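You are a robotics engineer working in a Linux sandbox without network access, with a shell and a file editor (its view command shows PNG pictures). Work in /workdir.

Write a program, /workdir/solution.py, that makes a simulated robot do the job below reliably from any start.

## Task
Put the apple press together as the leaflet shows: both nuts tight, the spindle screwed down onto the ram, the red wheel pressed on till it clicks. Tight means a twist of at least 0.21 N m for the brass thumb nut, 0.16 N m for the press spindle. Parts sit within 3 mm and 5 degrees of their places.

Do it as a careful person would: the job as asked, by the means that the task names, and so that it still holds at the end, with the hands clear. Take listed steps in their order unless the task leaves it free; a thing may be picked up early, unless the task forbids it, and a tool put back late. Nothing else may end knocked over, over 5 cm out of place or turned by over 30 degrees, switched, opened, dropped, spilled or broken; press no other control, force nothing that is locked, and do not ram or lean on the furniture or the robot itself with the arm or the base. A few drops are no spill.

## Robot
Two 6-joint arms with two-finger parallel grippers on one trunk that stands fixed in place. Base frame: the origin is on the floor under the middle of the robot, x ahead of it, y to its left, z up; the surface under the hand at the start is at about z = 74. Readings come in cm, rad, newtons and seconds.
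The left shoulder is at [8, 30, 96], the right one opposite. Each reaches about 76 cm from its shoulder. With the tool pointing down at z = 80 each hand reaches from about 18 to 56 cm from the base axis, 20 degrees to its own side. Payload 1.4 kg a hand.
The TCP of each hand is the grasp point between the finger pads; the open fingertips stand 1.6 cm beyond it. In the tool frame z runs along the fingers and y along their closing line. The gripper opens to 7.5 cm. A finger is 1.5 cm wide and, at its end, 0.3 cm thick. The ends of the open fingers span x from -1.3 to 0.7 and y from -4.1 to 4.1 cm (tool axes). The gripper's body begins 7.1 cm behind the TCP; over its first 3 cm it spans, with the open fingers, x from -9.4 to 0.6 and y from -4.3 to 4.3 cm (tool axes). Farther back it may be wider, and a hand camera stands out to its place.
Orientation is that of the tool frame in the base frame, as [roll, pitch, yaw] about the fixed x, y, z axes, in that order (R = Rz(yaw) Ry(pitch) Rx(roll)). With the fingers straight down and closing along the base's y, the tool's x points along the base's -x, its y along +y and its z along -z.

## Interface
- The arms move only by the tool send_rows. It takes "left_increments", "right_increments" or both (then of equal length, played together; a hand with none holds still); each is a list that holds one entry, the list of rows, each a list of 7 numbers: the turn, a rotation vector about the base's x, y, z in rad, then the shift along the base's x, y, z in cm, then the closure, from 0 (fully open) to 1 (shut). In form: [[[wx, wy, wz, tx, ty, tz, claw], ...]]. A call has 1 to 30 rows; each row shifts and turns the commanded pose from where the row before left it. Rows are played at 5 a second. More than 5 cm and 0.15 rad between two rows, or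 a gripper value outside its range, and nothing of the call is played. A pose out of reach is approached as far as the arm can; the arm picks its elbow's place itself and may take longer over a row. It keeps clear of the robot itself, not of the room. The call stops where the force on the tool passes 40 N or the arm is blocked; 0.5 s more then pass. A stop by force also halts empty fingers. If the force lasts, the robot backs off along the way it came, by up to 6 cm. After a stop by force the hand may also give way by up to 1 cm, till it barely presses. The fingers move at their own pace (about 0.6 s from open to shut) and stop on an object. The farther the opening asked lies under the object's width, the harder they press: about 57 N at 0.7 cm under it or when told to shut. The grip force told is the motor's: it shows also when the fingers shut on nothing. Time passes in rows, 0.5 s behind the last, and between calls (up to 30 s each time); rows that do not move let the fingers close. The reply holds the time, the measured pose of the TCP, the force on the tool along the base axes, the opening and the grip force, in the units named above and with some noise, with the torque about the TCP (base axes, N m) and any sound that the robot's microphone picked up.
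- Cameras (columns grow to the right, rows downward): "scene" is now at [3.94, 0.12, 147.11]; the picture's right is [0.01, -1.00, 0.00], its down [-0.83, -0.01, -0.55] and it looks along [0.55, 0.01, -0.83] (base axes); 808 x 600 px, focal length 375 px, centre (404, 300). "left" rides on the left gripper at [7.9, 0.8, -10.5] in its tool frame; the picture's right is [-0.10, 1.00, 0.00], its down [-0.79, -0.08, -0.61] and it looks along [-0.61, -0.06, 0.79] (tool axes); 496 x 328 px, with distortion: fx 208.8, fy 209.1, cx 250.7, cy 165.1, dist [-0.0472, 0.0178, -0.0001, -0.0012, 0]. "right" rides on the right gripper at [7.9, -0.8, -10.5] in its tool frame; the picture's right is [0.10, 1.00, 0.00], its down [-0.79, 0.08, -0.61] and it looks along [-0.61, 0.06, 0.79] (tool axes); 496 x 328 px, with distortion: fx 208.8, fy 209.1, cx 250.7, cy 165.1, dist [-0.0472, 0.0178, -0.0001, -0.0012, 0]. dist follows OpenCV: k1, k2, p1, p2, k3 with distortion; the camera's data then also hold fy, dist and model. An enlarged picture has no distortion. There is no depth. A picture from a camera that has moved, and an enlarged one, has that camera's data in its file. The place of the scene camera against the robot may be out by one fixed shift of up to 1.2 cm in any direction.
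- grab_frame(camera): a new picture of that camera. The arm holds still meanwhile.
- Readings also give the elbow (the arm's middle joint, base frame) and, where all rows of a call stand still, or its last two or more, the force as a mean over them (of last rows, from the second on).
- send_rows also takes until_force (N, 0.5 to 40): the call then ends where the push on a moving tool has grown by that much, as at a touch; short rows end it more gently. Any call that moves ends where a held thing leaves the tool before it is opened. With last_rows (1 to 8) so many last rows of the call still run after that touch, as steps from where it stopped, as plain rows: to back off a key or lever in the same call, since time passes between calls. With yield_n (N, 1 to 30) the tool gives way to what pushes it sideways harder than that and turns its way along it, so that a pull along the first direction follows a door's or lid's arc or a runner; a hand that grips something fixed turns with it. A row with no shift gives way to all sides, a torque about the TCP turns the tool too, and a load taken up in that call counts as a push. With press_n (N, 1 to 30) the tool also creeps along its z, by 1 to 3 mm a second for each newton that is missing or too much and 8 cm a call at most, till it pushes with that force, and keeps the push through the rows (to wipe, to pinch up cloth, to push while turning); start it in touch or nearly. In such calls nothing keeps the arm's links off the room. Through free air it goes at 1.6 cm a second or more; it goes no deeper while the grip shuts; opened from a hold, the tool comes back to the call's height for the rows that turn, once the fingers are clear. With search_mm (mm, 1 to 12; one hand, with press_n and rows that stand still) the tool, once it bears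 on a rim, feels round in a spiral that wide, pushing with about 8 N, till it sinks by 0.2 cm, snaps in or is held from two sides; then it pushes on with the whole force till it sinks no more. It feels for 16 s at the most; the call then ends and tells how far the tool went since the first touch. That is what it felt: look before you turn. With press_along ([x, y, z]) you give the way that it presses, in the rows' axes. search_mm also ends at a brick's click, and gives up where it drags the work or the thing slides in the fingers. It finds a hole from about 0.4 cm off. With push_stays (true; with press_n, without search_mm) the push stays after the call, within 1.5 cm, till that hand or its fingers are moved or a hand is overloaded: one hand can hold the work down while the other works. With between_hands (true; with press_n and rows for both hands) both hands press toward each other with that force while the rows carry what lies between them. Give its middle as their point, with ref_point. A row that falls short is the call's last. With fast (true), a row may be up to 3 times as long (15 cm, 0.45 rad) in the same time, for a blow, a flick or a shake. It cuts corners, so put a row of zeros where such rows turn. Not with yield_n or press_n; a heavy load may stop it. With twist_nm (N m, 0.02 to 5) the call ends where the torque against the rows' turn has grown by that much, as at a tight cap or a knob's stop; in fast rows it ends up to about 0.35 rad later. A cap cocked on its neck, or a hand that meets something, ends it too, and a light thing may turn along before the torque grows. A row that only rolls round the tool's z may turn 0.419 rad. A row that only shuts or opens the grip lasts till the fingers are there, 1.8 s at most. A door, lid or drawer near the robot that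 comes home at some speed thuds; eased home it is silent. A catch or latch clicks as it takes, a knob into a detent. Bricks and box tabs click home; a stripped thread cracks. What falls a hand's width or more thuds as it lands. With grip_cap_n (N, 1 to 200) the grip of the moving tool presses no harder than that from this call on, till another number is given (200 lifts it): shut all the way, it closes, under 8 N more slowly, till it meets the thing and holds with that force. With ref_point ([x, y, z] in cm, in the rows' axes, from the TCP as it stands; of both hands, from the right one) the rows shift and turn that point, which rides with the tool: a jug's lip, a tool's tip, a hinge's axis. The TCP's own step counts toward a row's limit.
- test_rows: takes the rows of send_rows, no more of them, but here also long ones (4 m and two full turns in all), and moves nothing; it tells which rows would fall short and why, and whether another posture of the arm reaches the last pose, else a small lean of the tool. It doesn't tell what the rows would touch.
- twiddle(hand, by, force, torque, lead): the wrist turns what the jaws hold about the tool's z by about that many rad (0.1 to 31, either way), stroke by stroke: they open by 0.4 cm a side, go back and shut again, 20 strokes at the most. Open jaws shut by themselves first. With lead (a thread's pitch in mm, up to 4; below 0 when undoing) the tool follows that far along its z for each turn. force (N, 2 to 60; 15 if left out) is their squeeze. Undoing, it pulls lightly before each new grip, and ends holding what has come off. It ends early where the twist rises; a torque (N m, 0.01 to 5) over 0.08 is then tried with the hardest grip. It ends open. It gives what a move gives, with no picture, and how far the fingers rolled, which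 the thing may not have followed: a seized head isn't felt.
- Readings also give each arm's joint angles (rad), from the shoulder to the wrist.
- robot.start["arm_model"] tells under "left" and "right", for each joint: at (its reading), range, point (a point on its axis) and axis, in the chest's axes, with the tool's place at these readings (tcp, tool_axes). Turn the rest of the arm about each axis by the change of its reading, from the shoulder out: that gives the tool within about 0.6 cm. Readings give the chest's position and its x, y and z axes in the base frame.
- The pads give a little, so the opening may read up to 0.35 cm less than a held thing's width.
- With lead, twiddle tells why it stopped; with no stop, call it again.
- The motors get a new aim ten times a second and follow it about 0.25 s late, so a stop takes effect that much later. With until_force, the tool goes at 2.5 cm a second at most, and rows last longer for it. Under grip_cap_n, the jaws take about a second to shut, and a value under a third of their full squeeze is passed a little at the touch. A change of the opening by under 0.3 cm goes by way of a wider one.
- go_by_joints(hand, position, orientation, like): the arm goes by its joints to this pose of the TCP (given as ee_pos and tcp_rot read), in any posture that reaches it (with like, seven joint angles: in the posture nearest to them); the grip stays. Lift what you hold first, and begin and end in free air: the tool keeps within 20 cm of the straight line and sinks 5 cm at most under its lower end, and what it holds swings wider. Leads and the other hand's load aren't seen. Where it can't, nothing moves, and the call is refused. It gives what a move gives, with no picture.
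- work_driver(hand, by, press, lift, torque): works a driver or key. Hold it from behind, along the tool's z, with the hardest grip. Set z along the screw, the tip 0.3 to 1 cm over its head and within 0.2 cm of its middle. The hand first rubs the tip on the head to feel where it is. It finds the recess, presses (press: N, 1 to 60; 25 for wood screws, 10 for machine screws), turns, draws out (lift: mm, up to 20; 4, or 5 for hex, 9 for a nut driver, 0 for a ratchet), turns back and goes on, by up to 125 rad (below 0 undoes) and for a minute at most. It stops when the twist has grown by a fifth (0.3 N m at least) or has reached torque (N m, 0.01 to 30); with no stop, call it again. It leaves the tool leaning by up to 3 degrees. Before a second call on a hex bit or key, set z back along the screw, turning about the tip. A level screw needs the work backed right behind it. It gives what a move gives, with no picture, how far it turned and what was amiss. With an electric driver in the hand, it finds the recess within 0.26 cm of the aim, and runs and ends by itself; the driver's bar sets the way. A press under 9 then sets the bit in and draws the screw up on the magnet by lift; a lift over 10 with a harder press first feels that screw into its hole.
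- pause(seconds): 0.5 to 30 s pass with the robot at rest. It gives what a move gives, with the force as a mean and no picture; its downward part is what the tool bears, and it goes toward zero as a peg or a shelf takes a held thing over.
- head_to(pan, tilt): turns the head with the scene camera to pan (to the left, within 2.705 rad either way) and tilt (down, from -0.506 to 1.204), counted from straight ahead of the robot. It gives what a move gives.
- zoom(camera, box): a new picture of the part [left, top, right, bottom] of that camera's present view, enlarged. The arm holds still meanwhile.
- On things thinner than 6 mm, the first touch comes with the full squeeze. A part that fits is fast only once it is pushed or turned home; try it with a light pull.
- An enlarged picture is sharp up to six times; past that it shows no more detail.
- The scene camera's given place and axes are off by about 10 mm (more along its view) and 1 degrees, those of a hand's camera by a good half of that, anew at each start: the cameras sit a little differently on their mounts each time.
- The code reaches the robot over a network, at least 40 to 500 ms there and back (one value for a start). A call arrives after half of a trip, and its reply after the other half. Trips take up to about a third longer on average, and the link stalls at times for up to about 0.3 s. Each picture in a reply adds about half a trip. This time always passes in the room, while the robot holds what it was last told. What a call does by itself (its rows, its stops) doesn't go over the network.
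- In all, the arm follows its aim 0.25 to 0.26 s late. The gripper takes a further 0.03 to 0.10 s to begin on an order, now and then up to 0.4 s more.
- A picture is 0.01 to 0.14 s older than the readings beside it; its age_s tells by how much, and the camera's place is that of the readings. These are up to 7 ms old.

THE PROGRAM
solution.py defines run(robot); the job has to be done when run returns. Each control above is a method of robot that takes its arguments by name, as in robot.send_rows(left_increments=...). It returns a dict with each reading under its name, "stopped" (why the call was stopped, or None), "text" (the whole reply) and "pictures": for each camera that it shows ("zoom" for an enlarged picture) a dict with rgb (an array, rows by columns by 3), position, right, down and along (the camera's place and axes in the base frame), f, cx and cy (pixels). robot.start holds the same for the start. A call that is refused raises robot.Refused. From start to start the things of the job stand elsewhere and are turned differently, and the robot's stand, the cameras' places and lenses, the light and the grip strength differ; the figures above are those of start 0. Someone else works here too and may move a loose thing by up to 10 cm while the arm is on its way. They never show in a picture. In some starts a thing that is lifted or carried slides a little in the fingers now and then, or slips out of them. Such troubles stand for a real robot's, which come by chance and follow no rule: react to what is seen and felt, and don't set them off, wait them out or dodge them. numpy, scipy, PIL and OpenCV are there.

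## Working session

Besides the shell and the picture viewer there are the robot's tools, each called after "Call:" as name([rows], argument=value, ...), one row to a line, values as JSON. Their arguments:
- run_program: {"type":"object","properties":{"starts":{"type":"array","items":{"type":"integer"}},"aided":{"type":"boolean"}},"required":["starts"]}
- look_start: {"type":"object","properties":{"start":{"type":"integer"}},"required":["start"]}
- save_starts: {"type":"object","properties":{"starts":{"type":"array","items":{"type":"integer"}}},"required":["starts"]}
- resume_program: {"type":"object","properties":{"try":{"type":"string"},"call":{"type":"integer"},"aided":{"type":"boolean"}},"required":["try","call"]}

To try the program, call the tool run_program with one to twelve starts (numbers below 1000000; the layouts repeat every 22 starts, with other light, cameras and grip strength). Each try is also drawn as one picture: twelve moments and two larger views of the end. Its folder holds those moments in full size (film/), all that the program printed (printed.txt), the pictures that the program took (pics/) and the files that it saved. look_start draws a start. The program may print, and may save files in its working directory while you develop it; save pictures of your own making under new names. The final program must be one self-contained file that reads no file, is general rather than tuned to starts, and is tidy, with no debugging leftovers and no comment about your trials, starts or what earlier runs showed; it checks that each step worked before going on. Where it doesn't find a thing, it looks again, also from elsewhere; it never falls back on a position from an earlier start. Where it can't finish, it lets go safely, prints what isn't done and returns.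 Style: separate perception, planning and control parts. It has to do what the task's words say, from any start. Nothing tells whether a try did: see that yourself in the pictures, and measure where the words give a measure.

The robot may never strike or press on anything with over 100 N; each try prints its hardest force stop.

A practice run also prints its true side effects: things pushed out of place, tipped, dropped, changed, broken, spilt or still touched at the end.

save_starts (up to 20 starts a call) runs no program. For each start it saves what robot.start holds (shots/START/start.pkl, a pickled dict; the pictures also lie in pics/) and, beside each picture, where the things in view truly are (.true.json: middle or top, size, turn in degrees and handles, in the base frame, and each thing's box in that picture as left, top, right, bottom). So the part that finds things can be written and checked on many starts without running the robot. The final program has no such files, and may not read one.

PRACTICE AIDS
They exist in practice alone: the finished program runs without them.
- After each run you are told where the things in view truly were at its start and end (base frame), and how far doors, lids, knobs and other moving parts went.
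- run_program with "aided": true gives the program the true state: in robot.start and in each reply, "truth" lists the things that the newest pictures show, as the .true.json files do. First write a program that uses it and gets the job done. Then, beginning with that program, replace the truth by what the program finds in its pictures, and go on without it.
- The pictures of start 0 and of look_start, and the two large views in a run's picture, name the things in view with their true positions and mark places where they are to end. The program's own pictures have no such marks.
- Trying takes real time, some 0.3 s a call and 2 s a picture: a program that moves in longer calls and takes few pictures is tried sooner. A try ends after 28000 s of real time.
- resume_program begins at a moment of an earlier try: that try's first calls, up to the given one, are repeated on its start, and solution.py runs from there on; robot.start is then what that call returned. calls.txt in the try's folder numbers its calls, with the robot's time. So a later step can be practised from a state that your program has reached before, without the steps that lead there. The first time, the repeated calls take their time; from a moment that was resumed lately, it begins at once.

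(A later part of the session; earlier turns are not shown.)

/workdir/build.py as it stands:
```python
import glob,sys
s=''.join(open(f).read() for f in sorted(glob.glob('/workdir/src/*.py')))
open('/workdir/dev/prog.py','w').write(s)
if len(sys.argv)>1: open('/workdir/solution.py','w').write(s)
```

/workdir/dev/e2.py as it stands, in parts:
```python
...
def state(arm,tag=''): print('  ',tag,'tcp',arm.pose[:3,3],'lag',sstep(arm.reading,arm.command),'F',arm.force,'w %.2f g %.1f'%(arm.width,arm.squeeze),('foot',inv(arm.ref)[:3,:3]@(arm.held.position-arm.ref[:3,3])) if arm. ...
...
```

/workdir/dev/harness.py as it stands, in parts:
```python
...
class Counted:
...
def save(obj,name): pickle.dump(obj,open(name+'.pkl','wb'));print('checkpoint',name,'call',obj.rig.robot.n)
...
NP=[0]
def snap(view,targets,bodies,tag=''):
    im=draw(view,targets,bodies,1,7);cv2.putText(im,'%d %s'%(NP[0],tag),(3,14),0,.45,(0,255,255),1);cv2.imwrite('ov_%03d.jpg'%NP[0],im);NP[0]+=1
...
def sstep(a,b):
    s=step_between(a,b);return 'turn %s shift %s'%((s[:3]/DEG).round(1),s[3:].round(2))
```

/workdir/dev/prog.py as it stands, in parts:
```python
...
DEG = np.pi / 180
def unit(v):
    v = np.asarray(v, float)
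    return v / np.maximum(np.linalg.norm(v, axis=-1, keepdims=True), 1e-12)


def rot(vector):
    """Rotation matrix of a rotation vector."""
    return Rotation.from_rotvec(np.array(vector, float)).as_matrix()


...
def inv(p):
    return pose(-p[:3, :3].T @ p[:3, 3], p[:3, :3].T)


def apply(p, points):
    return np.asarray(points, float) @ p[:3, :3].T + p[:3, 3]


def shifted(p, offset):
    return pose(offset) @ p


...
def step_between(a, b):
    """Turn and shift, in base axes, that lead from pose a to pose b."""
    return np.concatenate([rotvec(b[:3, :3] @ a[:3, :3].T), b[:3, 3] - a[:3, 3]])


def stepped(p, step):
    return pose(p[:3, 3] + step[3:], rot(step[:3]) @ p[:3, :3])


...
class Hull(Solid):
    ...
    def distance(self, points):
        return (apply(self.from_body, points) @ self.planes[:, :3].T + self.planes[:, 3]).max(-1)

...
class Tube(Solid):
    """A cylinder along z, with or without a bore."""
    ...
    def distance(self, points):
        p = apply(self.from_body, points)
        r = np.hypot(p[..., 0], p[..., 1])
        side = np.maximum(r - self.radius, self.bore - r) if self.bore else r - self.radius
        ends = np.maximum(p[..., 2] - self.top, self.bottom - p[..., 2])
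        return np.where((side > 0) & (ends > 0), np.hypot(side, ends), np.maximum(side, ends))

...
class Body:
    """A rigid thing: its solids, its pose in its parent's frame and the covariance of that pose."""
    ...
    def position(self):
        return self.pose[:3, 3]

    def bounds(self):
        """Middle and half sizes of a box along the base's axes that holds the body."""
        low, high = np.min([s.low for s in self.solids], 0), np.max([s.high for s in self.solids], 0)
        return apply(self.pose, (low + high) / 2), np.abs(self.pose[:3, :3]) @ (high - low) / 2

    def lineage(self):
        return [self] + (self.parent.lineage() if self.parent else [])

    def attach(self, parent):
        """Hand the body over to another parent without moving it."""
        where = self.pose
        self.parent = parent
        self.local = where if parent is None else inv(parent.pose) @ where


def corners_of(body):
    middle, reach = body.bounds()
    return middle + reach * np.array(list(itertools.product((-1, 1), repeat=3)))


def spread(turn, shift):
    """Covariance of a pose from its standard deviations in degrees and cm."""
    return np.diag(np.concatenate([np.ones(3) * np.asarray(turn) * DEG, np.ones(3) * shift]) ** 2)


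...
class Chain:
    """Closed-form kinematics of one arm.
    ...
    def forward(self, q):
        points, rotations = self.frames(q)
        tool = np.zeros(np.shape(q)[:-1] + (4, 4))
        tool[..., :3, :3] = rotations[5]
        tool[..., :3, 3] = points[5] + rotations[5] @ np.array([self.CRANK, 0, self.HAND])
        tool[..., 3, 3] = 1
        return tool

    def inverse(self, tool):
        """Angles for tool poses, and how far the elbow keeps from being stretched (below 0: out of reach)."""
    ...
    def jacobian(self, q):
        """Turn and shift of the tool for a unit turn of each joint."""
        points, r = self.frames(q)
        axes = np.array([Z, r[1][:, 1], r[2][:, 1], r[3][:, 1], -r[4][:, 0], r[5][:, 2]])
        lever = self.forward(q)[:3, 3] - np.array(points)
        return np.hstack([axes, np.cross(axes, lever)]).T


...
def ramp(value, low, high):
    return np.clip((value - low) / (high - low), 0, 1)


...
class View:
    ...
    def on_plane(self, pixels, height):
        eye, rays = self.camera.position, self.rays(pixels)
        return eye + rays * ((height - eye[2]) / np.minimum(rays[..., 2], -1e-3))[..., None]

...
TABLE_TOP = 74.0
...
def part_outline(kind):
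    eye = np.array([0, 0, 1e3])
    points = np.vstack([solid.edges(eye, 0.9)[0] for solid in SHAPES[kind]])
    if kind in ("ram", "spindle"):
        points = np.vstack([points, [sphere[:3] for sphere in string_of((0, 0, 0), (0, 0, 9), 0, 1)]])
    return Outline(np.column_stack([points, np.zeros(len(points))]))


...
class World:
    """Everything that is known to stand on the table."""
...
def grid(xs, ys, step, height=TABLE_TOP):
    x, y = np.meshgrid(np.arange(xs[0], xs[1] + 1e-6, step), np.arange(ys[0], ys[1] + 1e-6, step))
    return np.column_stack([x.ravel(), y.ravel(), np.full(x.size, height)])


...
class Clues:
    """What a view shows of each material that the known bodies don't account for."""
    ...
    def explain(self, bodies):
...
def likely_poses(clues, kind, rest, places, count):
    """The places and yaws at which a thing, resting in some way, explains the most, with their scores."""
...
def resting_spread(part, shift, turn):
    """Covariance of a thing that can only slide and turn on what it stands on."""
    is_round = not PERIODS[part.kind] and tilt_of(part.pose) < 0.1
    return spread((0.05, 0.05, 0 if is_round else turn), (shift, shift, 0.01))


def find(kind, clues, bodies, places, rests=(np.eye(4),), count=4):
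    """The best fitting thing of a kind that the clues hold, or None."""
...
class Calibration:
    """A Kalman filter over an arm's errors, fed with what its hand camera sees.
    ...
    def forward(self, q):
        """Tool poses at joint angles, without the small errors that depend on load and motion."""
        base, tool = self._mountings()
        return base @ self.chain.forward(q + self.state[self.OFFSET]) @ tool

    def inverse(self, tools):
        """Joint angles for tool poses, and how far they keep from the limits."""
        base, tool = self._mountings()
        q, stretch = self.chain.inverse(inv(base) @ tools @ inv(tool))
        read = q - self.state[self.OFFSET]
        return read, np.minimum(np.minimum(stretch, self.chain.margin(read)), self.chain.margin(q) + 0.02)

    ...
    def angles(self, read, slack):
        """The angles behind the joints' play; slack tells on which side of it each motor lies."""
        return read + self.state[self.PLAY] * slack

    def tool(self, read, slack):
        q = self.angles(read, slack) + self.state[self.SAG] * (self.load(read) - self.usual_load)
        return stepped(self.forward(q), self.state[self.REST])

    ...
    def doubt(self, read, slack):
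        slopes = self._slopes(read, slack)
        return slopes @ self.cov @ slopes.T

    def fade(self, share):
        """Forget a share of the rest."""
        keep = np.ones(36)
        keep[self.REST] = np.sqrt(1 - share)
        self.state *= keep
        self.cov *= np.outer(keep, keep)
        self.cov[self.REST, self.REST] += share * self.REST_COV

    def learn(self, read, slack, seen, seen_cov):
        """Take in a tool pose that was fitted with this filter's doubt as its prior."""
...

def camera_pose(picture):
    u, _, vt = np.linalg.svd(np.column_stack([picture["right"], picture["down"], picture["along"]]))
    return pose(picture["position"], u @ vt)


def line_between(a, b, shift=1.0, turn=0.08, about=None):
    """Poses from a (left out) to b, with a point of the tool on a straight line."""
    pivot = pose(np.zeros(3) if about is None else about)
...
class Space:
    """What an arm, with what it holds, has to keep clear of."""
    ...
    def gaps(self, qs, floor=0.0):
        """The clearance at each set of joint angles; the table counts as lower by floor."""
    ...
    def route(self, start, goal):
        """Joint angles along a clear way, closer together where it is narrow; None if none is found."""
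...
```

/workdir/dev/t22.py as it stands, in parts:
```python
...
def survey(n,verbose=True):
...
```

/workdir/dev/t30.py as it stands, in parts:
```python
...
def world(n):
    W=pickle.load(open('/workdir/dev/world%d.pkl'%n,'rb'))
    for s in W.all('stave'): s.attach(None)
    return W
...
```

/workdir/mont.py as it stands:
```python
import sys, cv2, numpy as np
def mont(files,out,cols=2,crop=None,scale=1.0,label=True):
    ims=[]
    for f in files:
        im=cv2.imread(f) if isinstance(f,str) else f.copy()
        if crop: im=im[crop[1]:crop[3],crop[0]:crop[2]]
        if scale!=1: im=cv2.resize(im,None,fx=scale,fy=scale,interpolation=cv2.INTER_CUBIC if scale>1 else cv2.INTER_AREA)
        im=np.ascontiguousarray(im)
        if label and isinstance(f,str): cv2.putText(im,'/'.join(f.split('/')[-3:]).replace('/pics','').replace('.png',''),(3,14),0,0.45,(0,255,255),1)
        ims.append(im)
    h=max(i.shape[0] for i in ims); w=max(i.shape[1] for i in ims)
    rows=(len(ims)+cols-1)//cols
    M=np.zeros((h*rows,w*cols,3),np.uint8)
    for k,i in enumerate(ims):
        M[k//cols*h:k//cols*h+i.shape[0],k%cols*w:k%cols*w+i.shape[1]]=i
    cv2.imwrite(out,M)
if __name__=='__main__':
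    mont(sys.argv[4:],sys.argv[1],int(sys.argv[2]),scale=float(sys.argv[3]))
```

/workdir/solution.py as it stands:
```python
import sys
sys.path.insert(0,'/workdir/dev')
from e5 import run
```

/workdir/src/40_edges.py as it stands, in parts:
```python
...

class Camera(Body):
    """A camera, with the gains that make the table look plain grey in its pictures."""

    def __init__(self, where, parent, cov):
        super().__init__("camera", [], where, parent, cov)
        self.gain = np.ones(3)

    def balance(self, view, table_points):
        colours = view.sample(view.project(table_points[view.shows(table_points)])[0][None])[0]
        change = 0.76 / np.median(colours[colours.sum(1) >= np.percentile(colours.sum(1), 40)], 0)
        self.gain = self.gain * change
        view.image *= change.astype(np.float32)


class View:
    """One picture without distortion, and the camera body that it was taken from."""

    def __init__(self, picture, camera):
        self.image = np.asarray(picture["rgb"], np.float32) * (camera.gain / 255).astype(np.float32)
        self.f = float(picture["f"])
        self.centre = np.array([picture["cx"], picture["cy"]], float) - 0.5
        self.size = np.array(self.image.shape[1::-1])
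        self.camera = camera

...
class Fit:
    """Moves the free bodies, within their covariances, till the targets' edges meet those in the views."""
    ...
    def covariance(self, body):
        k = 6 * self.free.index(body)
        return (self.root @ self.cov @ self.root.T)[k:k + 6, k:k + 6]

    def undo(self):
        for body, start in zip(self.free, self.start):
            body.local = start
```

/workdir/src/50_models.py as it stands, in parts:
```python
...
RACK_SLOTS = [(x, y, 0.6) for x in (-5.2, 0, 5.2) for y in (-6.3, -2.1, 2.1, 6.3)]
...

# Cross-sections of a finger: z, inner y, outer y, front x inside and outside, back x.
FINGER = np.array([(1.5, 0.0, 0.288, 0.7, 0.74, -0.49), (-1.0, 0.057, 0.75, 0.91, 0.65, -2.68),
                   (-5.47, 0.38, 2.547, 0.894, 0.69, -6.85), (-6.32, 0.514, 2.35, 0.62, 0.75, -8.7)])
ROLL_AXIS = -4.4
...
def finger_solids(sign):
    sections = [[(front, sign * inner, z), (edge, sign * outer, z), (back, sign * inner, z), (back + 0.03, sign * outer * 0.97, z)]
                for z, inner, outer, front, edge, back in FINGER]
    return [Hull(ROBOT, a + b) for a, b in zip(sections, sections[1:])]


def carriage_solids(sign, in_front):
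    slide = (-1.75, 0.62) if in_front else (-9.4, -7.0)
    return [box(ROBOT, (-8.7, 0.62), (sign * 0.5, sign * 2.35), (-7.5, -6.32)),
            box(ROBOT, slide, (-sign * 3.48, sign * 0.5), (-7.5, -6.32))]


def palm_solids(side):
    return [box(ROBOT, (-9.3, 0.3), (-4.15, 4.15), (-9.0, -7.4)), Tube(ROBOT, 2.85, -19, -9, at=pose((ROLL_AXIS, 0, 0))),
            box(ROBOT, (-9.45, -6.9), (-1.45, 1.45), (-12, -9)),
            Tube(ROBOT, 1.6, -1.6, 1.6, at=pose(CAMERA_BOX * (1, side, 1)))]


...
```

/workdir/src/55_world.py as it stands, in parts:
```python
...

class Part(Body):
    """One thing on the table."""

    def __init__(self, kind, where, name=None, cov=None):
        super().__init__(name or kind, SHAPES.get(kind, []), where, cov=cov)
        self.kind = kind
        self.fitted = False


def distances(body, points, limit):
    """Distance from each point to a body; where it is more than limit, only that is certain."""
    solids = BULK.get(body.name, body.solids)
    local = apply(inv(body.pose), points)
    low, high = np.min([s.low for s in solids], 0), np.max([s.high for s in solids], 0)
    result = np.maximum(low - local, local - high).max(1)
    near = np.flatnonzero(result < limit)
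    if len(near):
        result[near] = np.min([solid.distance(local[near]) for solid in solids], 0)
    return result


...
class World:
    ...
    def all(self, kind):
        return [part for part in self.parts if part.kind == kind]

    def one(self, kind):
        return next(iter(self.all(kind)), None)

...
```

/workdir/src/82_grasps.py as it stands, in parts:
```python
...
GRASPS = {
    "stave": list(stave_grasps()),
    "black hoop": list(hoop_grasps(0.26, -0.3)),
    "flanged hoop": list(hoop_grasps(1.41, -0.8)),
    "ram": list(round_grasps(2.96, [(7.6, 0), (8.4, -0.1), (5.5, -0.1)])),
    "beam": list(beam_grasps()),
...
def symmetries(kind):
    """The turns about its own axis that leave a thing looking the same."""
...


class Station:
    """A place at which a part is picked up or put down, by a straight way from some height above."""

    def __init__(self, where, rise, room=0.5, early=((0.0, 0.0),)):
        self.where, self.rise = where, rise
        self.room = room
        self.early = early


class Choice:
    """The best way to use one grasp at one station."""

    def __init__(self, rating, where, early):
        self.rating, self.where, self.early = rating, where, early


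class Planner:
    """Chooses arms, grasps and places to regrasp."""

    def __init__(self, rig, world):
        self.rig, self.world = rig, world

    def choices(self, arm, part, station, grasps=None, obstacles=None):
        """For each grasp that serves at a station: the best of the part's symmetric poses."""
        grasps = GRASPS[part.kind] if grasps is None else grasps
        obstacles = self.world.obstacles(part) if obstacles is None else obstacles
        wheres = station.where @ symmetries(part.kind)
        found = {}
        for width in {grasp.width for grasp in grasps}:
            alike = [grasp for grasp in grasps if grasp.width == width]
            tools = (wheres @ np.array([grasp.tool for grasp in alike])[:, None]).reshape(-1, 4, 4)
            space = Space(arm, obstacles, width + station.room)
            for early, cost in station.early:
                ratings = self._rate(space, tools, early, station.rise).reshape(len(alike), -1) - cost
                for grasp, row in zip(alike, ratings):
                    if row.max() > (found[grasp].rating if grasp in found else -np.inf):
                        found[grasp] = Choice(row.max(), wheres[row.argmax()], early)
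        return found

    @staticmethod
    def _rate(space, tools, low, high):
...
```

```bash
cd /workdir && python3 - <<'EOF'
p='/workdir/src/40_edges.py';s=open(p).read()
a=s.index('class Camera(Body):');b=s.index('    def balance(')
s=s[:a]+'''class Camera(Body):
    """A camera, with the gains that make the table look plain grey in its pictures."""

    def __init__(self, name, picture, where, parent=None):
        super().__init__(name, [], where, parent, spread(0.7, 0.7))
        self.f, self.centre = picture["f"], np.array([picture["cx"], picture["cy"]])
        self.size = np.array(np.shape(picture["rgb"])[1::-1], float)
        self.gain = np.ones(3)

    def frame_round(self, points, border, zoom):
        """The box to enlarge, by zoom at the most, so as to see some points with a border in cm."""
        seen = apply(inv(self.pose), points)
        pixels = np.vstack([(seen[:, :2] + sign * border) * self.f / np.maximum(seen[:, 2:], 3) for sign in (-1, 1)])
        low, high = (np.clip(corner + self.centre, 0, self.size) for corner in (pixels.min(0), pixels.max(0)))
        half = np.clip(np.max((high - low) / self.size), 1 / zoom, 1) * self.size / 2
        middle = np.clip((low + high) / 2, half, self.size - half)
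        return [*(middle - half), *(middle + half)]

'''+s[b:]
s=s.replace('''class View:
''','''def camera_pose(picture):
    u, _, vt = np.linalg.svd(np.column_stack([picture["right"], picture["down"], picture["along"]]))
    return pose(picture["position"], u @ vt)


class View:
''')
open(p,'w').write(s)

p='/workdir/src/50_models.py';s=open(p).read()
s=s.replace('''

# Cross-sections of a finger''','''
WEIGHTS = {"stave": 0.17, "black hoop": 1.8, "flanged hoop": 2.1, "ram": 1.3, "beam": 2.0, "nut": 0.9, "spindle": 1.5, "wheel": 1.5}

# Cross-sections of a finger''')
open(p,'w').write(s)

p='/workdir/src/55_world.py';s=open(p).read()
s=s.replace('''        result[near] = np.min([solid.distance(local[near]) for solid in solids], 0)
    return result
''','''        result[near] = np.min([solid.distance(local[near]) for solid in solids], 0)
    return result + (STAVE_PLAY if body.name == "stave" else 0)
''')
s=s.replace('''class Part(Body):''','''STAVE_PLAY = 0.15


class Setback(Exception):
    """A step did not go as planned; it may be tried again after a fresh look."""


class Part(Body):''')
open(p,'w').write(s)
EOF
cat > src/70_arm.py <<'EOF'


# =============================================================================
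# Control of the arms
# =============================================================================

FULL_WIDTH = 7.5
PINCH = np.array([0.1, 0, 0.95])


def line_between(a, b, shift=1.0, turn=0.08, about=(0, 0, 0)):
    """Poses from a (left out) to b, with a point of the tool on a straight line."""
    pivot = pose(about)
    step = step_between(a @ pivot, b @ pivot)
    count = int(np.ceil(max(np.linalg.norm(step[:3]) / turn, np.linalg.norm(step[3:]) / shift, 1e-6)))
    return np.array([stepped(a @ pivot, step * (k + 1) / count) @ inv(pivot) for k in range(count)])


def rod(a, b, radius):
    along = unit(b - a)
    across = unit(np.cross(along, (0.31, 0.83, 0.46)))
    return Tube(ROOM, radius, -radius, np.linalg.norm(b - a) + radius, at=pose(a, np.column_stack([across, np.cross(along, across), along])))


class Arm:
    """One arm: its readings, the estimate of where its hand truly is, and its moves."""

    ROW_TURN, ROW_SHIFT = 0.145, 4.8
    STIFFNESS = np.array([8000, 8000, 8000, 1000, 1000, 1000])
    FRICTION = DEG * np.array([0.3, 0.85, 0.5, 0.4, 0.38, 0.38])

    def __init__(self, rig, name, start):
        self.rig, self.name, self.side = rig, name, 1 if name == "left" else -1
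        self.chain = Chain(start["arm_model"][name], np.array(start["chest position"]))
        self.calibration = Calibration(self.chain)
        self.hand = Body(name + " hand", palm_solids(self.side))
        self.fingers = [Body("finger", finger_solids(sign), parent=self.hand) for sign in (-1, 1)]
        self.carriages = [Body("carriage", carriage_solids(sign, sign == self.side), parent=finger)
                          for sign, finger in zip((-1, 1), self.fingers)]
        self.command = self.read_pose(start)
        self.mount = inv(self.command) @ camera_pose(start["pictures"][name])
        self.camera = Camera(name, start["pictures"][name], self.mount, self.hand)
        self.bias, self.bias_count = np.zeros(6), np.zeros(6)
        self.claw, self.held, self.borne = 0.0, None, 0.0
        self.read, self.slack = self.chain.inverse(self.command)[0], np.zeros(6)
        self.take(start)

    # -- state ----------------------------------------------------------------

    def read_pose(self, reply):
        return pose(reply[self.name + "_ee_pos"], Rotation.from_euler("xyz", reply[self.name + "_tcp_rot"]).as_matrix())

    def take(self, reply):
        self.width, self.squeeze = float(reply[self.name + "_width"]), float(reply[self.name + "_gripper_force"])
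        self.force, self.torque = np.array(reply[self.name + "_ft_force"]), np.array(reply[self.name + "_wrist_torque"])
        for sign, finger in zip((-1, 1), self.fingers):
            finger.local = pose(Y * sign * self.width / 2)
        self.take_pose(self.read_pose(reply))

    def take_pose(self, reading):
        read = self.chain.inverse(reading)[0]
        moved = np.linalg.norm(step_between(self.chain.forward(self.read), reading) * (10, 10, 10, 1, 1, 1))
        if moved > 0.05:
            self.calibration.fade(min(0.12 + moved / 12, 1))
            self.slack = np.clip(self.slack + (read - self.read) / (0.17 * DEG), -1, 1)
        self.reading, self.read = reading, read
        self.slack = np.where(np.abs(self.lead) > 0.25 * DEG, np.sign(self.lead), self.slack)
        self.estimate()

    def estimate(self):
        self.hand.local = self.calibration.tool(self.read, self.slack)
        self.hand.cov = self.calibration.doubt(self.read, self.slack)

    @property
    def pose(self):
        return self.hand.pose

    @property
    def q(self):
        return self.calibration.angles(self.read, self.slack)

    @property
    def aim(self):
        return self.chain.inverse(self.command)[0]

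    @property
    def lead(self):
        """How far each joint's aim is ahead of the middle of the band in which friction holds it."""
        return self.aim - self.read - self.resting(self.read)

    def bodies(self):
        shoulder, elbow, wrist, flange = self.calibration.links(self.q)[0]
        links = Body("links", [rod(shoulder, elbow, 6), rod(elbow, wrist, 5.5), rod(wrist, flange, 5)])
        return [self.hand, links] + self.fingers + self.carriages

    def angles_for(self, poses):
        """Joint angles for poses near the present one, with all that is known of the errors here."""
        return self.calibration.inverse(poses)[0] - self.calibration.inverse(self.pose)[0] + self.q

    def slopes(self, q, point):
        """Turn of the tool and shift of one of its points for a unit turn of each joint."""
        q = q + self.calibration.state[Calibration.OFFSET]
        slopes = self.chain.jacobian(q)
        slopes[3:] += np.cross(slopes[:3].T, self.chain.forward(q)[:3, :3] @ point).T
        return slopes

    def yielding(self, q, force, point, torque=(0, 0, 0)):
        """How far the joints give way when a point of the tool exerts a force (N) and a torque (N cm)."""
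        return self.slopes(q, point).T @ np.concatenate([torque, force]) / self.STIFFNESS

    def resting(self, q):
        """The offset of the aim at which the joints bear the arm and its load with no help from friction."""
        if self.held is None:
            return self.bias
        middle = apply(inv(self.pose), self.held.bounds()[0])
        return self.bias + self.yielding(q, Z * self.borne * WEIGHTS[self.held.kind], middle)

    # -- moves ----------------------------------------------------------------

    def rows_to(self, aims):
        """Rows that lead the command through the aims (joint angles), split where they are too long."""
        rows, command = [], self.command
        for aim in aims:
            start = self.chain.inverse(command)[0]
            for count in itertools.count(1):
                poses = [command, *self.chain.forward(np.linspace(start, aim, count + 1)[1:])]
                steps = np.array([step_between(a, b) for a, b in zip(poses, poses[1:])])
                if np.linalg.norm(steps[:, :3], axis=1).max() < self.ROW_TURN \
                        and np.linalg.norm(steps[:, 3:], axis=1).max() < self.ROW_SHIFT:
                    break
            rows += [[*step, self.claw] for step in steps]
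            command = poses[-1]
        return rows

    def aims_along(self, path):
        """Aims that run ahead of a path by as much as friction and load hold the joints back."""
        lead = np.clip(self.lead, -self.FRICTION, self.FRICTION)
        aims = []
        for before, after in zip([self.q, *path], path):
            lead = np.clip(lead + (after - before) * self.FRICTION / (0.08 * DEG), -self.FRICTION, self.FRICTION)
            aims.append(after + lead + self.resting(after))
        return aims

    def play(self, aims, **options):
        """Lead the command through some aims; gives the reason if that was stopped."""
        return self.rig.play({self: self.rows_to(aims)}, **options)

    def follow(self, path, **options):
        return self.play(self.aims_along(path), **options)

    def travel(self, path):
        """Follow a path through free air, and learn from where the joints come to rest."""
        last_leg = path[-1] - (path[-3] if len(path) > 2 else self.q)
        stopped = self.follow(path)
        if not stopped and (self.held is None or WEIGHTS[self.held.kind] < 0.5):
            telling = np.abs(last_leg) > 0.6 * DEG
            self.bias_count += telling
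            surprise = np.clip(self.lead - np.sign(last_leg) * self.FRICTION, -0.8 * DEG, 0.8 * DEG)
            self.bias = self.bias + telling * surprise / np.minimum(self.bias_count + 1, 8)
        return stopped

    def slide_to(self, target, shift=1.0, turn=0.08, **options):
        return self.follow(self.angles_for(line_between(self.pose, target, shift, turn, PINCH)), **options)

    def slide(self, offset, shift=1.0, **options):
        return self.slide_to(shifted(self.pose, offset), shift, **options)

    def error(self, target, point):
        """The turn, and the shift of a point of the tool, that are still wanting to a target."""
        return step_between(self.pose @ pose(point), target @ pose(point))

    def nudge(self, change):
        """Turn the joints by small angles; each that is to move backs off first, so that it arrives the same way."""
        moving = np.abs(change) > 0
        way = np.array([1, 1, 1, -1, 1, -1]) * moving
        aim = self.q + change + self.resting(self.q) + way * self.FRICTION
        back = way * (2.6 * self.FRICTION + 0.25 * DEG)
        return self.play([aim - back * share for share in (1, 1, 0.5, 0.2, 0.05, 0, 0)])

    def set_width(self, width, **options):
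        self.claw = float(np.clip(1 - width / FULL_WIDTH, 0, 1))
        return self.rig.play({self: [[0] * 6 + [self.claw]]}, **options)


class Rig:
    """The robot with its two arms."""

    def __init__(self, robot):
        self.robot = robot
        self.arms = self.left, self.right = [Arm(self, name, robot.start) for name in ("left", "right")]
        self.text = ""

    def other(self, arm):
        return self.right if arm is self.left else self.left

    def take(self, reply):
        self.text = reply["text"]
        for arm in self.arms:
            arm.take(reply)

    def play(self, rows, **options):
        """Play rows for one arm or both; gives the reason if they were stopped."""
        length = max(len(own) for own in rows.values())
        for first in range(0, length, 30):
            batch = {}
            for arm, own in rows.items():
                own = (own + [[0] * 6 + [arm.claw]] * length)[first:min(first + 30, length)]
                batch[arm.name + "_increments"] = [[[float(value) for value in row] for row in own]]
                for row in own:
                    arm.command = stepped(arm.command, np.array(row[:6]))
            reply = self.robot.send_rows(**batch, **options)
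            if reply["stopped"]:
                for arm in rows:
                    arm.command = arm.read_pose(reply)
            self.take(reply)
            if reply["stopped"]:
                return reply["stopped"]
        return None
EOF
cat > src/75_sight.py <<'EOF'


# =============================================================================
# Perception: looking with the cameras
# =============================================================================

class Sight:
    """Takes pictures and fits the world model to them."""

    HEAD_TILT = 0.95

    def __init__(self, rig, world):
        self.rig, self.world = rig, world
        self.head = None

    def bodies(self):
        return [self.world.table] + self.world.parts + [body for arm in self.rig.arms for body in arm.bodies()]

    def _zoom(self, name, frame):
        return self.rig.robot.zoom(camera=name, box=[float(value) for value in frame])["pictures"]["zoom"]

    def panorama(self):
        """The whole table, put together from six enlarged pictures of the head camera."""
        first = self.head is None
        if first:
            self.rig.take(self.rig.robot.head_to(pan=0.0, tilt=self.HEAD_TILT))
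            self.head = Camera("scene", self.rig.robot.start["pictures"]["scene"], np.eye(4))
        tile = self.head.size / 3
        tiles = [[self._zoom("scene", [*corner, *(corner + tile)]) for corner in tile * [(k, row) for k in range(3)]]
                 for row in (0.4, 1.4)]
        view = View(dict(tiles[0][0], rgb=np.vstack([np.hstack([t["rgb"] for t in row]) for row in tiles])), self.head)
        if first:
            self.head.local = camera_pose(tiles[0][0])
            self.head.balance(view, grid((38, 80), (-50, 50), 1.5))
        return view

    def head_view(self, points, border=1.0):
        return View(self._zoom("scene", self.head.frame_round(points, border, 6)), self.head)

    def hand_view(self, arm, points=None, border=1.0):
        frame = [0, 0, *arm.camera.size] if points is None else arm.camera.frame_round(points, border, 4)
        picture = self._zoom(arm.name, frame)
        reading = camera_pose(picture) @ inv(arm.mount)
        if np.linalg.norm(reading[:3, 3] - arm.reading[:3, 3]) > 0.07:
            arm.take_pose(reading)
        return View(picture, arm.camera)

    def fit_mount(self, arm):
        """Find where the camera truly sits on the hand, from the outlines of the fingers."""
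        tips = [apply(finger.pose, [(0.7, 0, 1.5), (0.9, 0, -4)]) for finger in arm.fingers]
        view = self.hand_view(arm, np.vstack(tips), 1.5)
        fit = Fit([view], arm.fingers, self.bodies(), [arm.camera], passes=4)
        good = min(fit.support.values()) > 0.5
        if good:
            arm.camera.cov = fit.covariance(arm.camera) + spread(0.15, 0.03)
        else:
            fit.undo()
        return good

    def fix(self, arm, views, landmarks, loose=(), needed=0.5):
        """Fit the hand's pose and the loose things to the views; keeps the result only if the pictures bear it out."""
        fit = Fit(views, [*landmarks, *loose], self.bodies(), [arm.hand, *loose])
        fit.good = all(fit.support[body] > needed and fit.seen[body] > 12 for body in loose) \
            and (not landmarks or any(fit.support[body] > needed and fit.seen[body] > 30 for body in landmarks))
        if not fit.good:
            fit.undo()
            return fit
        for body in loose:
            body.cov = fit.covariance(body) + spread(0.1, 0.02)
        arm.calibration.learn(arm.read, arm.slack, arm.pose, fit.covariance(arm.hand))
        arm.estimate()
        return fit
EOF
cat > src/77_survey.py <<'EOF'


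# =============================================================================
# Perception: the survey of the table
# =============================================================================

KIT = ("beam", "ram", "wheel", "black hoop", "flanged hoop", "nut", "nut", "spindle") + ("stave",) * 12
PLACES = grid((18, 82), (-75, 75), 0.5)
PLACES = PLACES[np.hypot(PLACES[:, 0] - 6, np.abs(PLACES[:, 1]) - 30) < 78]


class Survey:
    """Finds the things on the table and keeps the world model up to date."""

    def __init__(self, sight):
        self.sight, self.world = sight, sight.world
        self.clues = None

    def missing(self):
        kinds = list(KIT)
        for part in self.world.parts:
            if part.kind in kinds:
                kinds.remove(part.kind)
        return kinds

    def first(self):
        """Find everything; this also fixes the head camera against the table."""
        self.world.parts = []
        view = self.sight.panorama()
        self.clues = Clues(view)
        press = self._find_fixture("press", grid((30, 75), (-35, 35), 1.0), spread((0.02, 0.02, 4), (1.5, 1.5, 0.01)))
        self._find_fixture("leaflet", grid((press.position[0] + 8, 100), (-40, 40), 0.7), spread((0, 1.5, 3), (0.8, 0.8, 0.1)))
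        self._find_fixture("rack", grid((18, 75), (-60, 60), 0.8), spread((0.02, 0.02, 4), (1, 1, 0.01)))
        for kind in ("beam", "ram", "block", "wheel", "black hoop", "flanged hoop", "nut", "nut", "spindle"):
            self.search(kind, [self.clues])
        self._refit_all(view)
        for stave in self.world.all("stave"):
            stave.attach(None)

    def _find_fixture(self, kind, places, cov):
        guesses = likely_poses([self.clues], kind, np.eye(4), places, 1)
        if not guesses:
            raise Setback(f"the {kind} is not to be seen")
        part, head = Part(kind, guesses[0][1], cov=cov), self.sight.head
        staves = [Part("stave", part.pose @ pose(slot)) for slot in RACK_SLOTS if kind == "rack"]
        for stave in staves:
            stave.attach(part)
        self.world.parts += [part] + staves
        targets, free = [part] + staves, [part]
        if kind == "press":
            head.cov, free = spread((1, 1, 0), (0, 0, 1.5)), [part, head]
        elif kind == "rack":
            press = self.world.one("press")
            press.cov, targets, free = resting_spread(press, 0.5, 0.3), targets + [press], [part, head, press]
        fit = Fit([self.clues.view], targets, self.sight.bodies(), free, passes=4)
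        if head in free:
            head.cov = fit.covariance(head)
        if fit.support[part] < 0.5 and kind != "leaflet":
            raise Setback(f"the {kind} is not clearly seen")
        self.clues.explain([part] + staves)
        return part

    def _refit_all(self, view):
        head, bodies = self.sight.head, self.sight.bodies()
        targets = [part for part in self.world.parts if part.kind != "leaflet"]
        free = [part for part in targets if part.parent is None]
        for last in (False, True):
            for part in free:
                part.cov = resting_spread(part, 1, 2)
            head.cov = spread((1, 1, 0), (0, 0, 1.5))
            fit = Fit([view], targets, bodies, [head] + free, passes=2, seek=False)
            weak = [part for part in free if fit.support[part] < 0.9]
            if last or not weak:
                break
            for part in weak:
                part.cov = resting_spread(part, 0.5, 4)
                Fit([view], [target for target in targets if part in target.lineage()], bodies, [part], passes=2)

    def search(self, kind, clues, rests=(np.eye(4),)):
        part = find(kind, clues, self.sight.bodies(), PLACES, rests)
        if part is not None:
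            self.world.parts.append(part)
            for clue in clues:
                clue.explain([part])
        return part
EOF
sed -i '/^PINCH = np.array/,+1d' src/82_grasps.py; sed -n 1,14p src/82_grasps.py
```

```text
# =============================================================================
# Planning: grasps
# =============================================================================


class Grasp:
    """A pose of the tool in a part's frame: the fingertips meet at a point, leaning about their closing line."""

    def __init__(self, point, azimuth, lean, width, merit=0.0):
        closing = heading(azimuth * DEG)
        approach = rot(closing * lean * DEG) @ -Z
        rotation = np.column_stack([np.cross(closing, approach), closing, approach])
```

```bash
cd /workdir && python3 - <<'EOF'
p='/workdir/src/70_arm.py';s=open(p).read()
s=s.replace('''        moving = np.abs(change) > 0
        way = np.array([1, 1, 1, -1, 1, -1]) * moving
''','''        way = np.abs(change) > 0
''')
open(p,'w').write(s)
p='/workdir/src/82_grasps.py';s=open(p).read()
a=s.index('class Station:')
s=s[:a]+'''class Station:
    """Where a part is picked up or put down, and the way there: offsets of the part, from the last to the first.

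    The fingers need some room beyond the part's width. The part may be let go
    early, by some cm above its place, at some cost.
    """

    def __init__(self, where, way, room, early=((0.0, 0.0),)):
        self.where, self.way, self.room, self.early = where, np.array(way, float), room, early


class Choice:
    """The best way to use one grasp at one station."""

    def __init__(self, rating, where, early):
        self.rating, self.where, self.early = rating, where, early


class Planner:
    """Chooses arms, grasps and places to regrasp."""

    def __init__(self, rig, world):
        self.rig, self.world = rig, world

    def choices(self, arm, part, station, grasps=None, obstacles=None):
        """For each grasp that serves at a station: the best of the part's symmetric poses."""
        grasps = GRASPS[part.kind] if grasps is None else grasps
        obstacles = self.world.obstacles(part) if obstacles is None else obstacles
        wheres = station.where @ symmetries(part.kind)
        found = {}
        for width in {grasp.width for grasp in grasps}:
            alike = [grasp for grasp in grasps if grasp.width == width]
            tools = (wheres @ np.array([grasp.tool for grasp in alike])[:, None]).reshape(-1, 4, 4)
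            space = Space(arm, obstacles, width + station.room)
            way = self._rate(space, tools, station.way, np.zeros(len(tools)))
            for early, cost in station.early:
                ratings = self._rate(space, tools, [early * Z], way).reshape(len(alike), -1) - cost
                for grasp, row in zip(alike, ratings):
                    if row.max() > (found[grasp].rating if grasp in found else -np.inf):
                        found[grasp] = Choice(row.max(), wheres[row.argmax()], early)
        return found

    @staticmethod
    def _rate(space, tools, offsets, ratings):
        """Lowers the ratings of tool poses that lack room or reach at some offsets, to -inf for impossible ones."""
        qs, margins = space.arm.calibration.inverse(np.array([pose(offset) @ tools for offset in offsets]))
        margin = margins.min(0)
        gap = np.where((margin > 0.015) & np.isfinite(ratings), np.inf, -1.0)
        for q in qs:
            alive = np.flatnonzero(gap > 0.05)
            if len(alive):
                gap[alive] = np.minimum(gap[alive], space.gaps(q[alive], floor=0.25))
        strain = 0.05 * np.sum(qs[0, :, 4:] ** 2, 1)
        rating = -1.5 * ramp(gap, 0.6, 0) ** 2 - 0.3 * ramp(gap, 2, 0) - 1.2 * ramp(margin, 0.25, 0) ** 2 - strain
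        return np.where(gap > 0.05, np.minimum(rating, ratings), -np.inf)
'''
open(p,'w').write(s)
EOF
cat > src/85_moves.py <<'EOF'


# =============================================================================
# Control: moves through free air, and getting to know the arms
# =============================================================================

def tool_rotation(azimuth, lean, roll=0.0):
    """The tool pointing down, leaning outward along an azimuth."""
    return rot(Z * azimuth) @ rot(Y * (np.pi - lean)) @ rot(Z * roll)


class Mover:
    """Moves the arms along clear routes."""

    def __init__(self, sight):
        self.sight, self.rig, self.world = sight, sight.rig, sight.world

    @staticmethod
    def parking(arm):
        return np.array([arm.side * 1.3, 0, 1.3, 1.2, 0, 0])

    def space(self, arm, width=0.0):
        load = None if arm.held is None else part_outline(arm.held.kind).moved(arm.held.local)
        return Space(arm, self.world.obstacles(), max(width, arm.width), load, self.rig.other(arm))

    def clear_the_view(self):
        """Raise both hands from where they start and swing them to the sides."""
        rows = {arm: arm.rows_to([arm.chain.inverse(shifted(arm.command, 9 * Z))[0], self.parking(arm)]) for arm in self.rig.arms}
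        stopped = self.rig.play(rows)
        if stopped:
            raise Setback(f"the arms were stopped: {stopped}")

    def park(self, arm):
        if np.abs(arm.q - self.parking(arm)).max() > 0.1:
            self._travel(arm, self.parking(arm))

    def go(self, arm, target, width=None):
        """Go to a tool pose or to joint angles with the other arm out of the way; on the way, open to a width."""
        self.park(self.rig.other(arm))
        if np.ndim(target) == 2:
            target, margin = arm.calibration.inverse(target)
            if margin < -0.02:
                raise Setback(f"out of reach for the {arm.name} arm")
        self._travel(arm, target, width)

    def _travel(self, arm, goal, width=None):
        path = self.space(arm).route(arm.q, goal)
        if path is None:
            raise Setback(f"no clear way for the {arm.name} arm")
        stopped = arm.travel(path, width)
        if stopped:
            raise Setback(f"the {arm.name} arm was stopped: {stopped}")

    def viewpoints(self, arm, point, distances, count):
        """Joint angles from which the hand camera looks at a point, as different from each other as may be."""
        bearing = np.arctan2(*(point - arm.chain.origin)[1::-1])
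        tools = []
        for turn, lean, roll, distance in itertools.product((0, -25, 25, -50, 50), (20, 0, 35, 50), (0, -30, 30), distances):
            rotation = tool_rotation(bearing + turn * DEG, lean * DEG, roll * DEG) @ arm.camera.local[:3, :3]
            if rotation[2, 2] < -0.3:
                tools.append(pose(point - distance * rotation[:, 2], rotation) @ inv(arm.camera.local))
        qs, margins = arm.calibration.inverse(np.array(tools))
        qs = qs[margins > 0.12]
        qs = qs[self.space(arm).gaps(qs) > 2.9] if len(qs) else qs
        chosen = list(qs[:1])
        while 0 < len(chosen) < min(count, len(qs)):
            chosen.append(qs[np.linalg.norm(qs[:, None] - np.array(chosen), axis=-1).min(1).argmax()])
        return chosen

    def calibrate(self, arm):
        """Measure how the camera sits on the hand, then learn the arm's errors from views of the press."""
        self._measure_mount(arm)
        press = self.world.one("press")
        good = 0
        for q in self.viewpoints(arm, press.position + 7 * Z, (30, 26, 36), 7):
            self.go(arm, q)
            landmarks = [part for part in self.world.parts if part.kind in ("press", "rack")]
            good += self.sight.fix(arm, [self.sight.hand_view(arm, corners_of(press), 2)], landmarks).good
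            if good == 4:
                return
        if good < 2:
            raise Setback(f"the {arm.name} hand's camera does not find the press")

    def _measure_mount(self, arm):
        spots = [pose((x, arm.side * y, TABLE_TOP + z), tool_rotation(0, -12 * DEG))
                 for z in (13, 18) for x, y in ((30, 52), (36, 55), (34, 45), (38, 38))]
        qs, margins = arm.calibration.inverse(np.array(spots))
        for number, q in enumerate(qs[(margins > 0.05) & (self.space(arm).gaps(qs) > 2.9)]):
            self.go(arm, q, FULL_WIDTH)
            if number == 0:
                view = self.sight.hand_view(arm)
                arm.camera.balance(view, view.on_plane(view.size * grid((0.1, 0.9), (0.25, 0.6), 0.05)[:, :2], TABLE_TOP))
            if self.sight.fit_mount(arm):
                arm.set_width(3.0)
                self.sight.fit_mount(arm)
                return
        raise Setback(f"the {arm.name} hand's camera does not find its fingers")
EOF
python3 - <<'EOF'
p='/workdir/src/70_arm.py';s=open(p).read()
s=s.replace('''    def travel(self, path):
        """Follow a path through free air, and learn from where the joints come to rest."""
        last_leg = path[-1] - (path[-3] if len(path) > 2 else self.q)
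        stopped = self.follow(path)
''','''    def travel(self, path, width=None):
        """Follow a path through free air, and learn from where the joints come to rest."""
        last_leg = path[-1] - (path[-3] if len(path) > 2 else self.q)
        rows = self.rows_to(self.aims_along(path))
        if width is not None:
            self.claw = 1 - width / FULL_WIDTH
            rows.append([0] * 6 + [self.claw])
        stopped = self.rig.play({self: rows})
''')
open(p,'w').write(s)
EOF
python3 build.py
cat > dev/e6.py <<'EOF'
from harness import *
class J: pass
_fix=Sight.fix
def fix(self,arm,views,landmarks,loose=(),**k):
    T=arm.pose;old=[b.local for b in loose];t=time.time()
    f=_fix(self,arm,views,landmarks,loose,**k)
    print(' fix',NP[0],arm.name[0],'ok' if f.good else 'BAD',' '.join('%s %.2f/%d'%(b.name,f.support[b],f.seen[b]) for b in list(landmarks)[:1]+list(loose)),'| hand',sstep(T,arm.pose),'|',*[sstep(o,b.local) for o,b in zip(old,loose)],'%.1fs'%(time.time()-t))
    for v in views: snap(v,list(landmarks)+list(loose),self.bodies(),'' if f.good else 'BAD')
    return f
Sight.fix=fix
def setup(robot):
    j=J();j.rig=Rig(Counted(robot));j.world=World();j.sight=Sight(j.rig,j.world);j.survey=Survey(j.sight);j.mover=Mover(j.sight);j.planner=Planner(j.rig,j.world)
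    j.mover.clear_the_view();j.survey.first();print('missing',j.survey.missing());j.survey.clues=None
    for arm in j.rig.arms[::-1]:
        j.mover.calibrate(arm);print(arm.name,'gain',arm.camera.gain,sstep(arm.mount,arm.camera.local),'off',arm.calibration.state[:6]/DEG,'bias',arm.bias/DEG)
    return j
def run(robot):
    j=setup(robot);save(j,'setup')
EOF
sed -i 's/from e5/from e6/' solution.py; cat solution.py
```

```text
import sys
sys.path.insert(0,'/workdir/dev')
from e6 import run
```

Call:
run_program(starts=[0])

```text
start 0: the program ran to its end; ended at 91 s after 38 calls; force stops 0; side effects: none; picture: runs/020_start0/film.png
truly, at the start (base frame, cm): oak stave middle [34.3, 33.3, 79.6], turned -90.0 degrees; oak stave middle [34.3, 29.1, 79.6], turned -90.0 degrees; oak stave middle [34.3, 24.9, 79.6], turned -90.0 degrees; oak stave middle [34.3, 20.7, 79.6], turned -90.0 degrees; oak stave middle [39.5, 33.3, 79.6], turned -90.0 degrees; oak stave middle [39.5, 29.1, 79.6], turned -90.0 degrees; oak stave middle [39.5, 24.9, 79.6], turned -90.0 degrees; oak stave middle [39.5, 20.7, 79.6], turned -90.0 degrees; oak stave middle [44.7, 33.3, 79.6], turned -90.0 degrees; oak stave middle [44.7, 29.1, 79.6], turned -90.0 degrees; oak stave middle [44.7, 24.9, 79.6], turned -90.0 degrees; oak stave middle [44.7, 20.7, 79.6], turned -90.0 degrees; black hoop middle [58.7, 24.9, 74.8], turned 89.0 degrees; flanged hoop middle [63.2, -29.2, 74.8], turned 173.0 degrees; pressing ram middle [40.4, -19.7, 78.9], turned 99.0 degrees; cross beam middle [30.8, -25.8, 75.6], turned -90.0 degrees
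truly, at the end (base frame, cm): oak stave middle [34.3, 33.3, 79.6], turned -90.0 degrees; oak stave middle [34.3, 29.1, 79.6], turned -90.0 degrees; oak stave middle [34.3, 24.9, 79.6], turned -90.0 degrees; oak stave middle [34.3, 20.7, 79.6], turned -90.0 degrees; oak stave middle [39.5, 33.3, 79.6], turned -90.0 degrees; oak stave middle [39.5, 29.1, 79.6], turned -90.0 degrees; oak stave middle [39.5, 24.9, 79.6], turned -90.0 degrees; oak stave middle [39.5, 20.7, 79.6], turned -90.0 degrees; oak stave middle [44.7, 33.3, 79.6], turned -90.0 degrees; oak stave middle [44.7, 29.1, 79.6], turned -90.0 degrees; oak stave middle [44.7, 24.9, 79.6], turned -90.0 degrees; oak stave middle [44.7, 20.7, 79.6], turned -90.0 degrees; black hoop middle [58.7, 24.9, 74.8], turned 89.0 degrees; flanged hoop middle [63.2, -29.2, 74.8], turned 173.0 degrees; pressing ram middle [40.4, -19.7, 78.9], turned 99.0 degrees; cross beam middle [30.8, -25.8, 75.6], turned -90.0 degrees
missing []
 fix 0 r ok press 0.87/311 | hand turn [-2.1  2.1  3. ] shift [ 0.51 -0.65 -0.29] | 0.2s
 fix 1 r ok press 0.87/281 | hand turn [ 0.3  0.1 -0.1] shift [-0.24  0.05  0.08] | 0.1s
 fix 2 r ok press 0.89/322 | hand turn [-0.2 -0.2  0. ] shift [ 0.08 -0.07  0.03] | 0.1s
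 fix 3 r ok press 0.87/289 | hand turn [ 0.1  0.  -0.1] shift [ 0.08 -0.12  0.02] | 0.1s
right gain [1.02 0.98 1.  ] turn [-0.4  0.5 -0.5] shift [-1.03 -0.65  1.13] off [-0.21  0.88 -0.09  2.3   0.26 -3.11] bias [-0.11 -0.08 -0.03  0.07 -0.01 -0.02]
 fix 4 l ok press 0.91/355 | hand turn [ 2.6  2.8 -0.7] shift [ 0.38  0.88 -0.54] | 0.1s
 fix 5 l ok press 0.87/302 | hand turn [-0.5  0.5 -0.3] shift [-0.02 -0.29  0.26] | 0.1s
 fix 6 l ok press 0.90/360 | hand turn [ 0.6 -0.1 -0.1] shift [ 0.08  0.14 -0.35] | 0.1s
 fix 7 l ok press 0.88/297 | hand turn [ 0.  -0.   0.1] shift [0.05 0.04 0.03] | 0.1s
left gain [1.02 1.02 1.06] turn [-0.   0.4 -0.5] shift [-0.09 -0.08  0.66] off [0.43 1.04 0.84 2.46 0.05 1.31] bias [-0.02 -0.19 -0.08  0.19 -0.07  0.04]
checkpoint setup call 38
```

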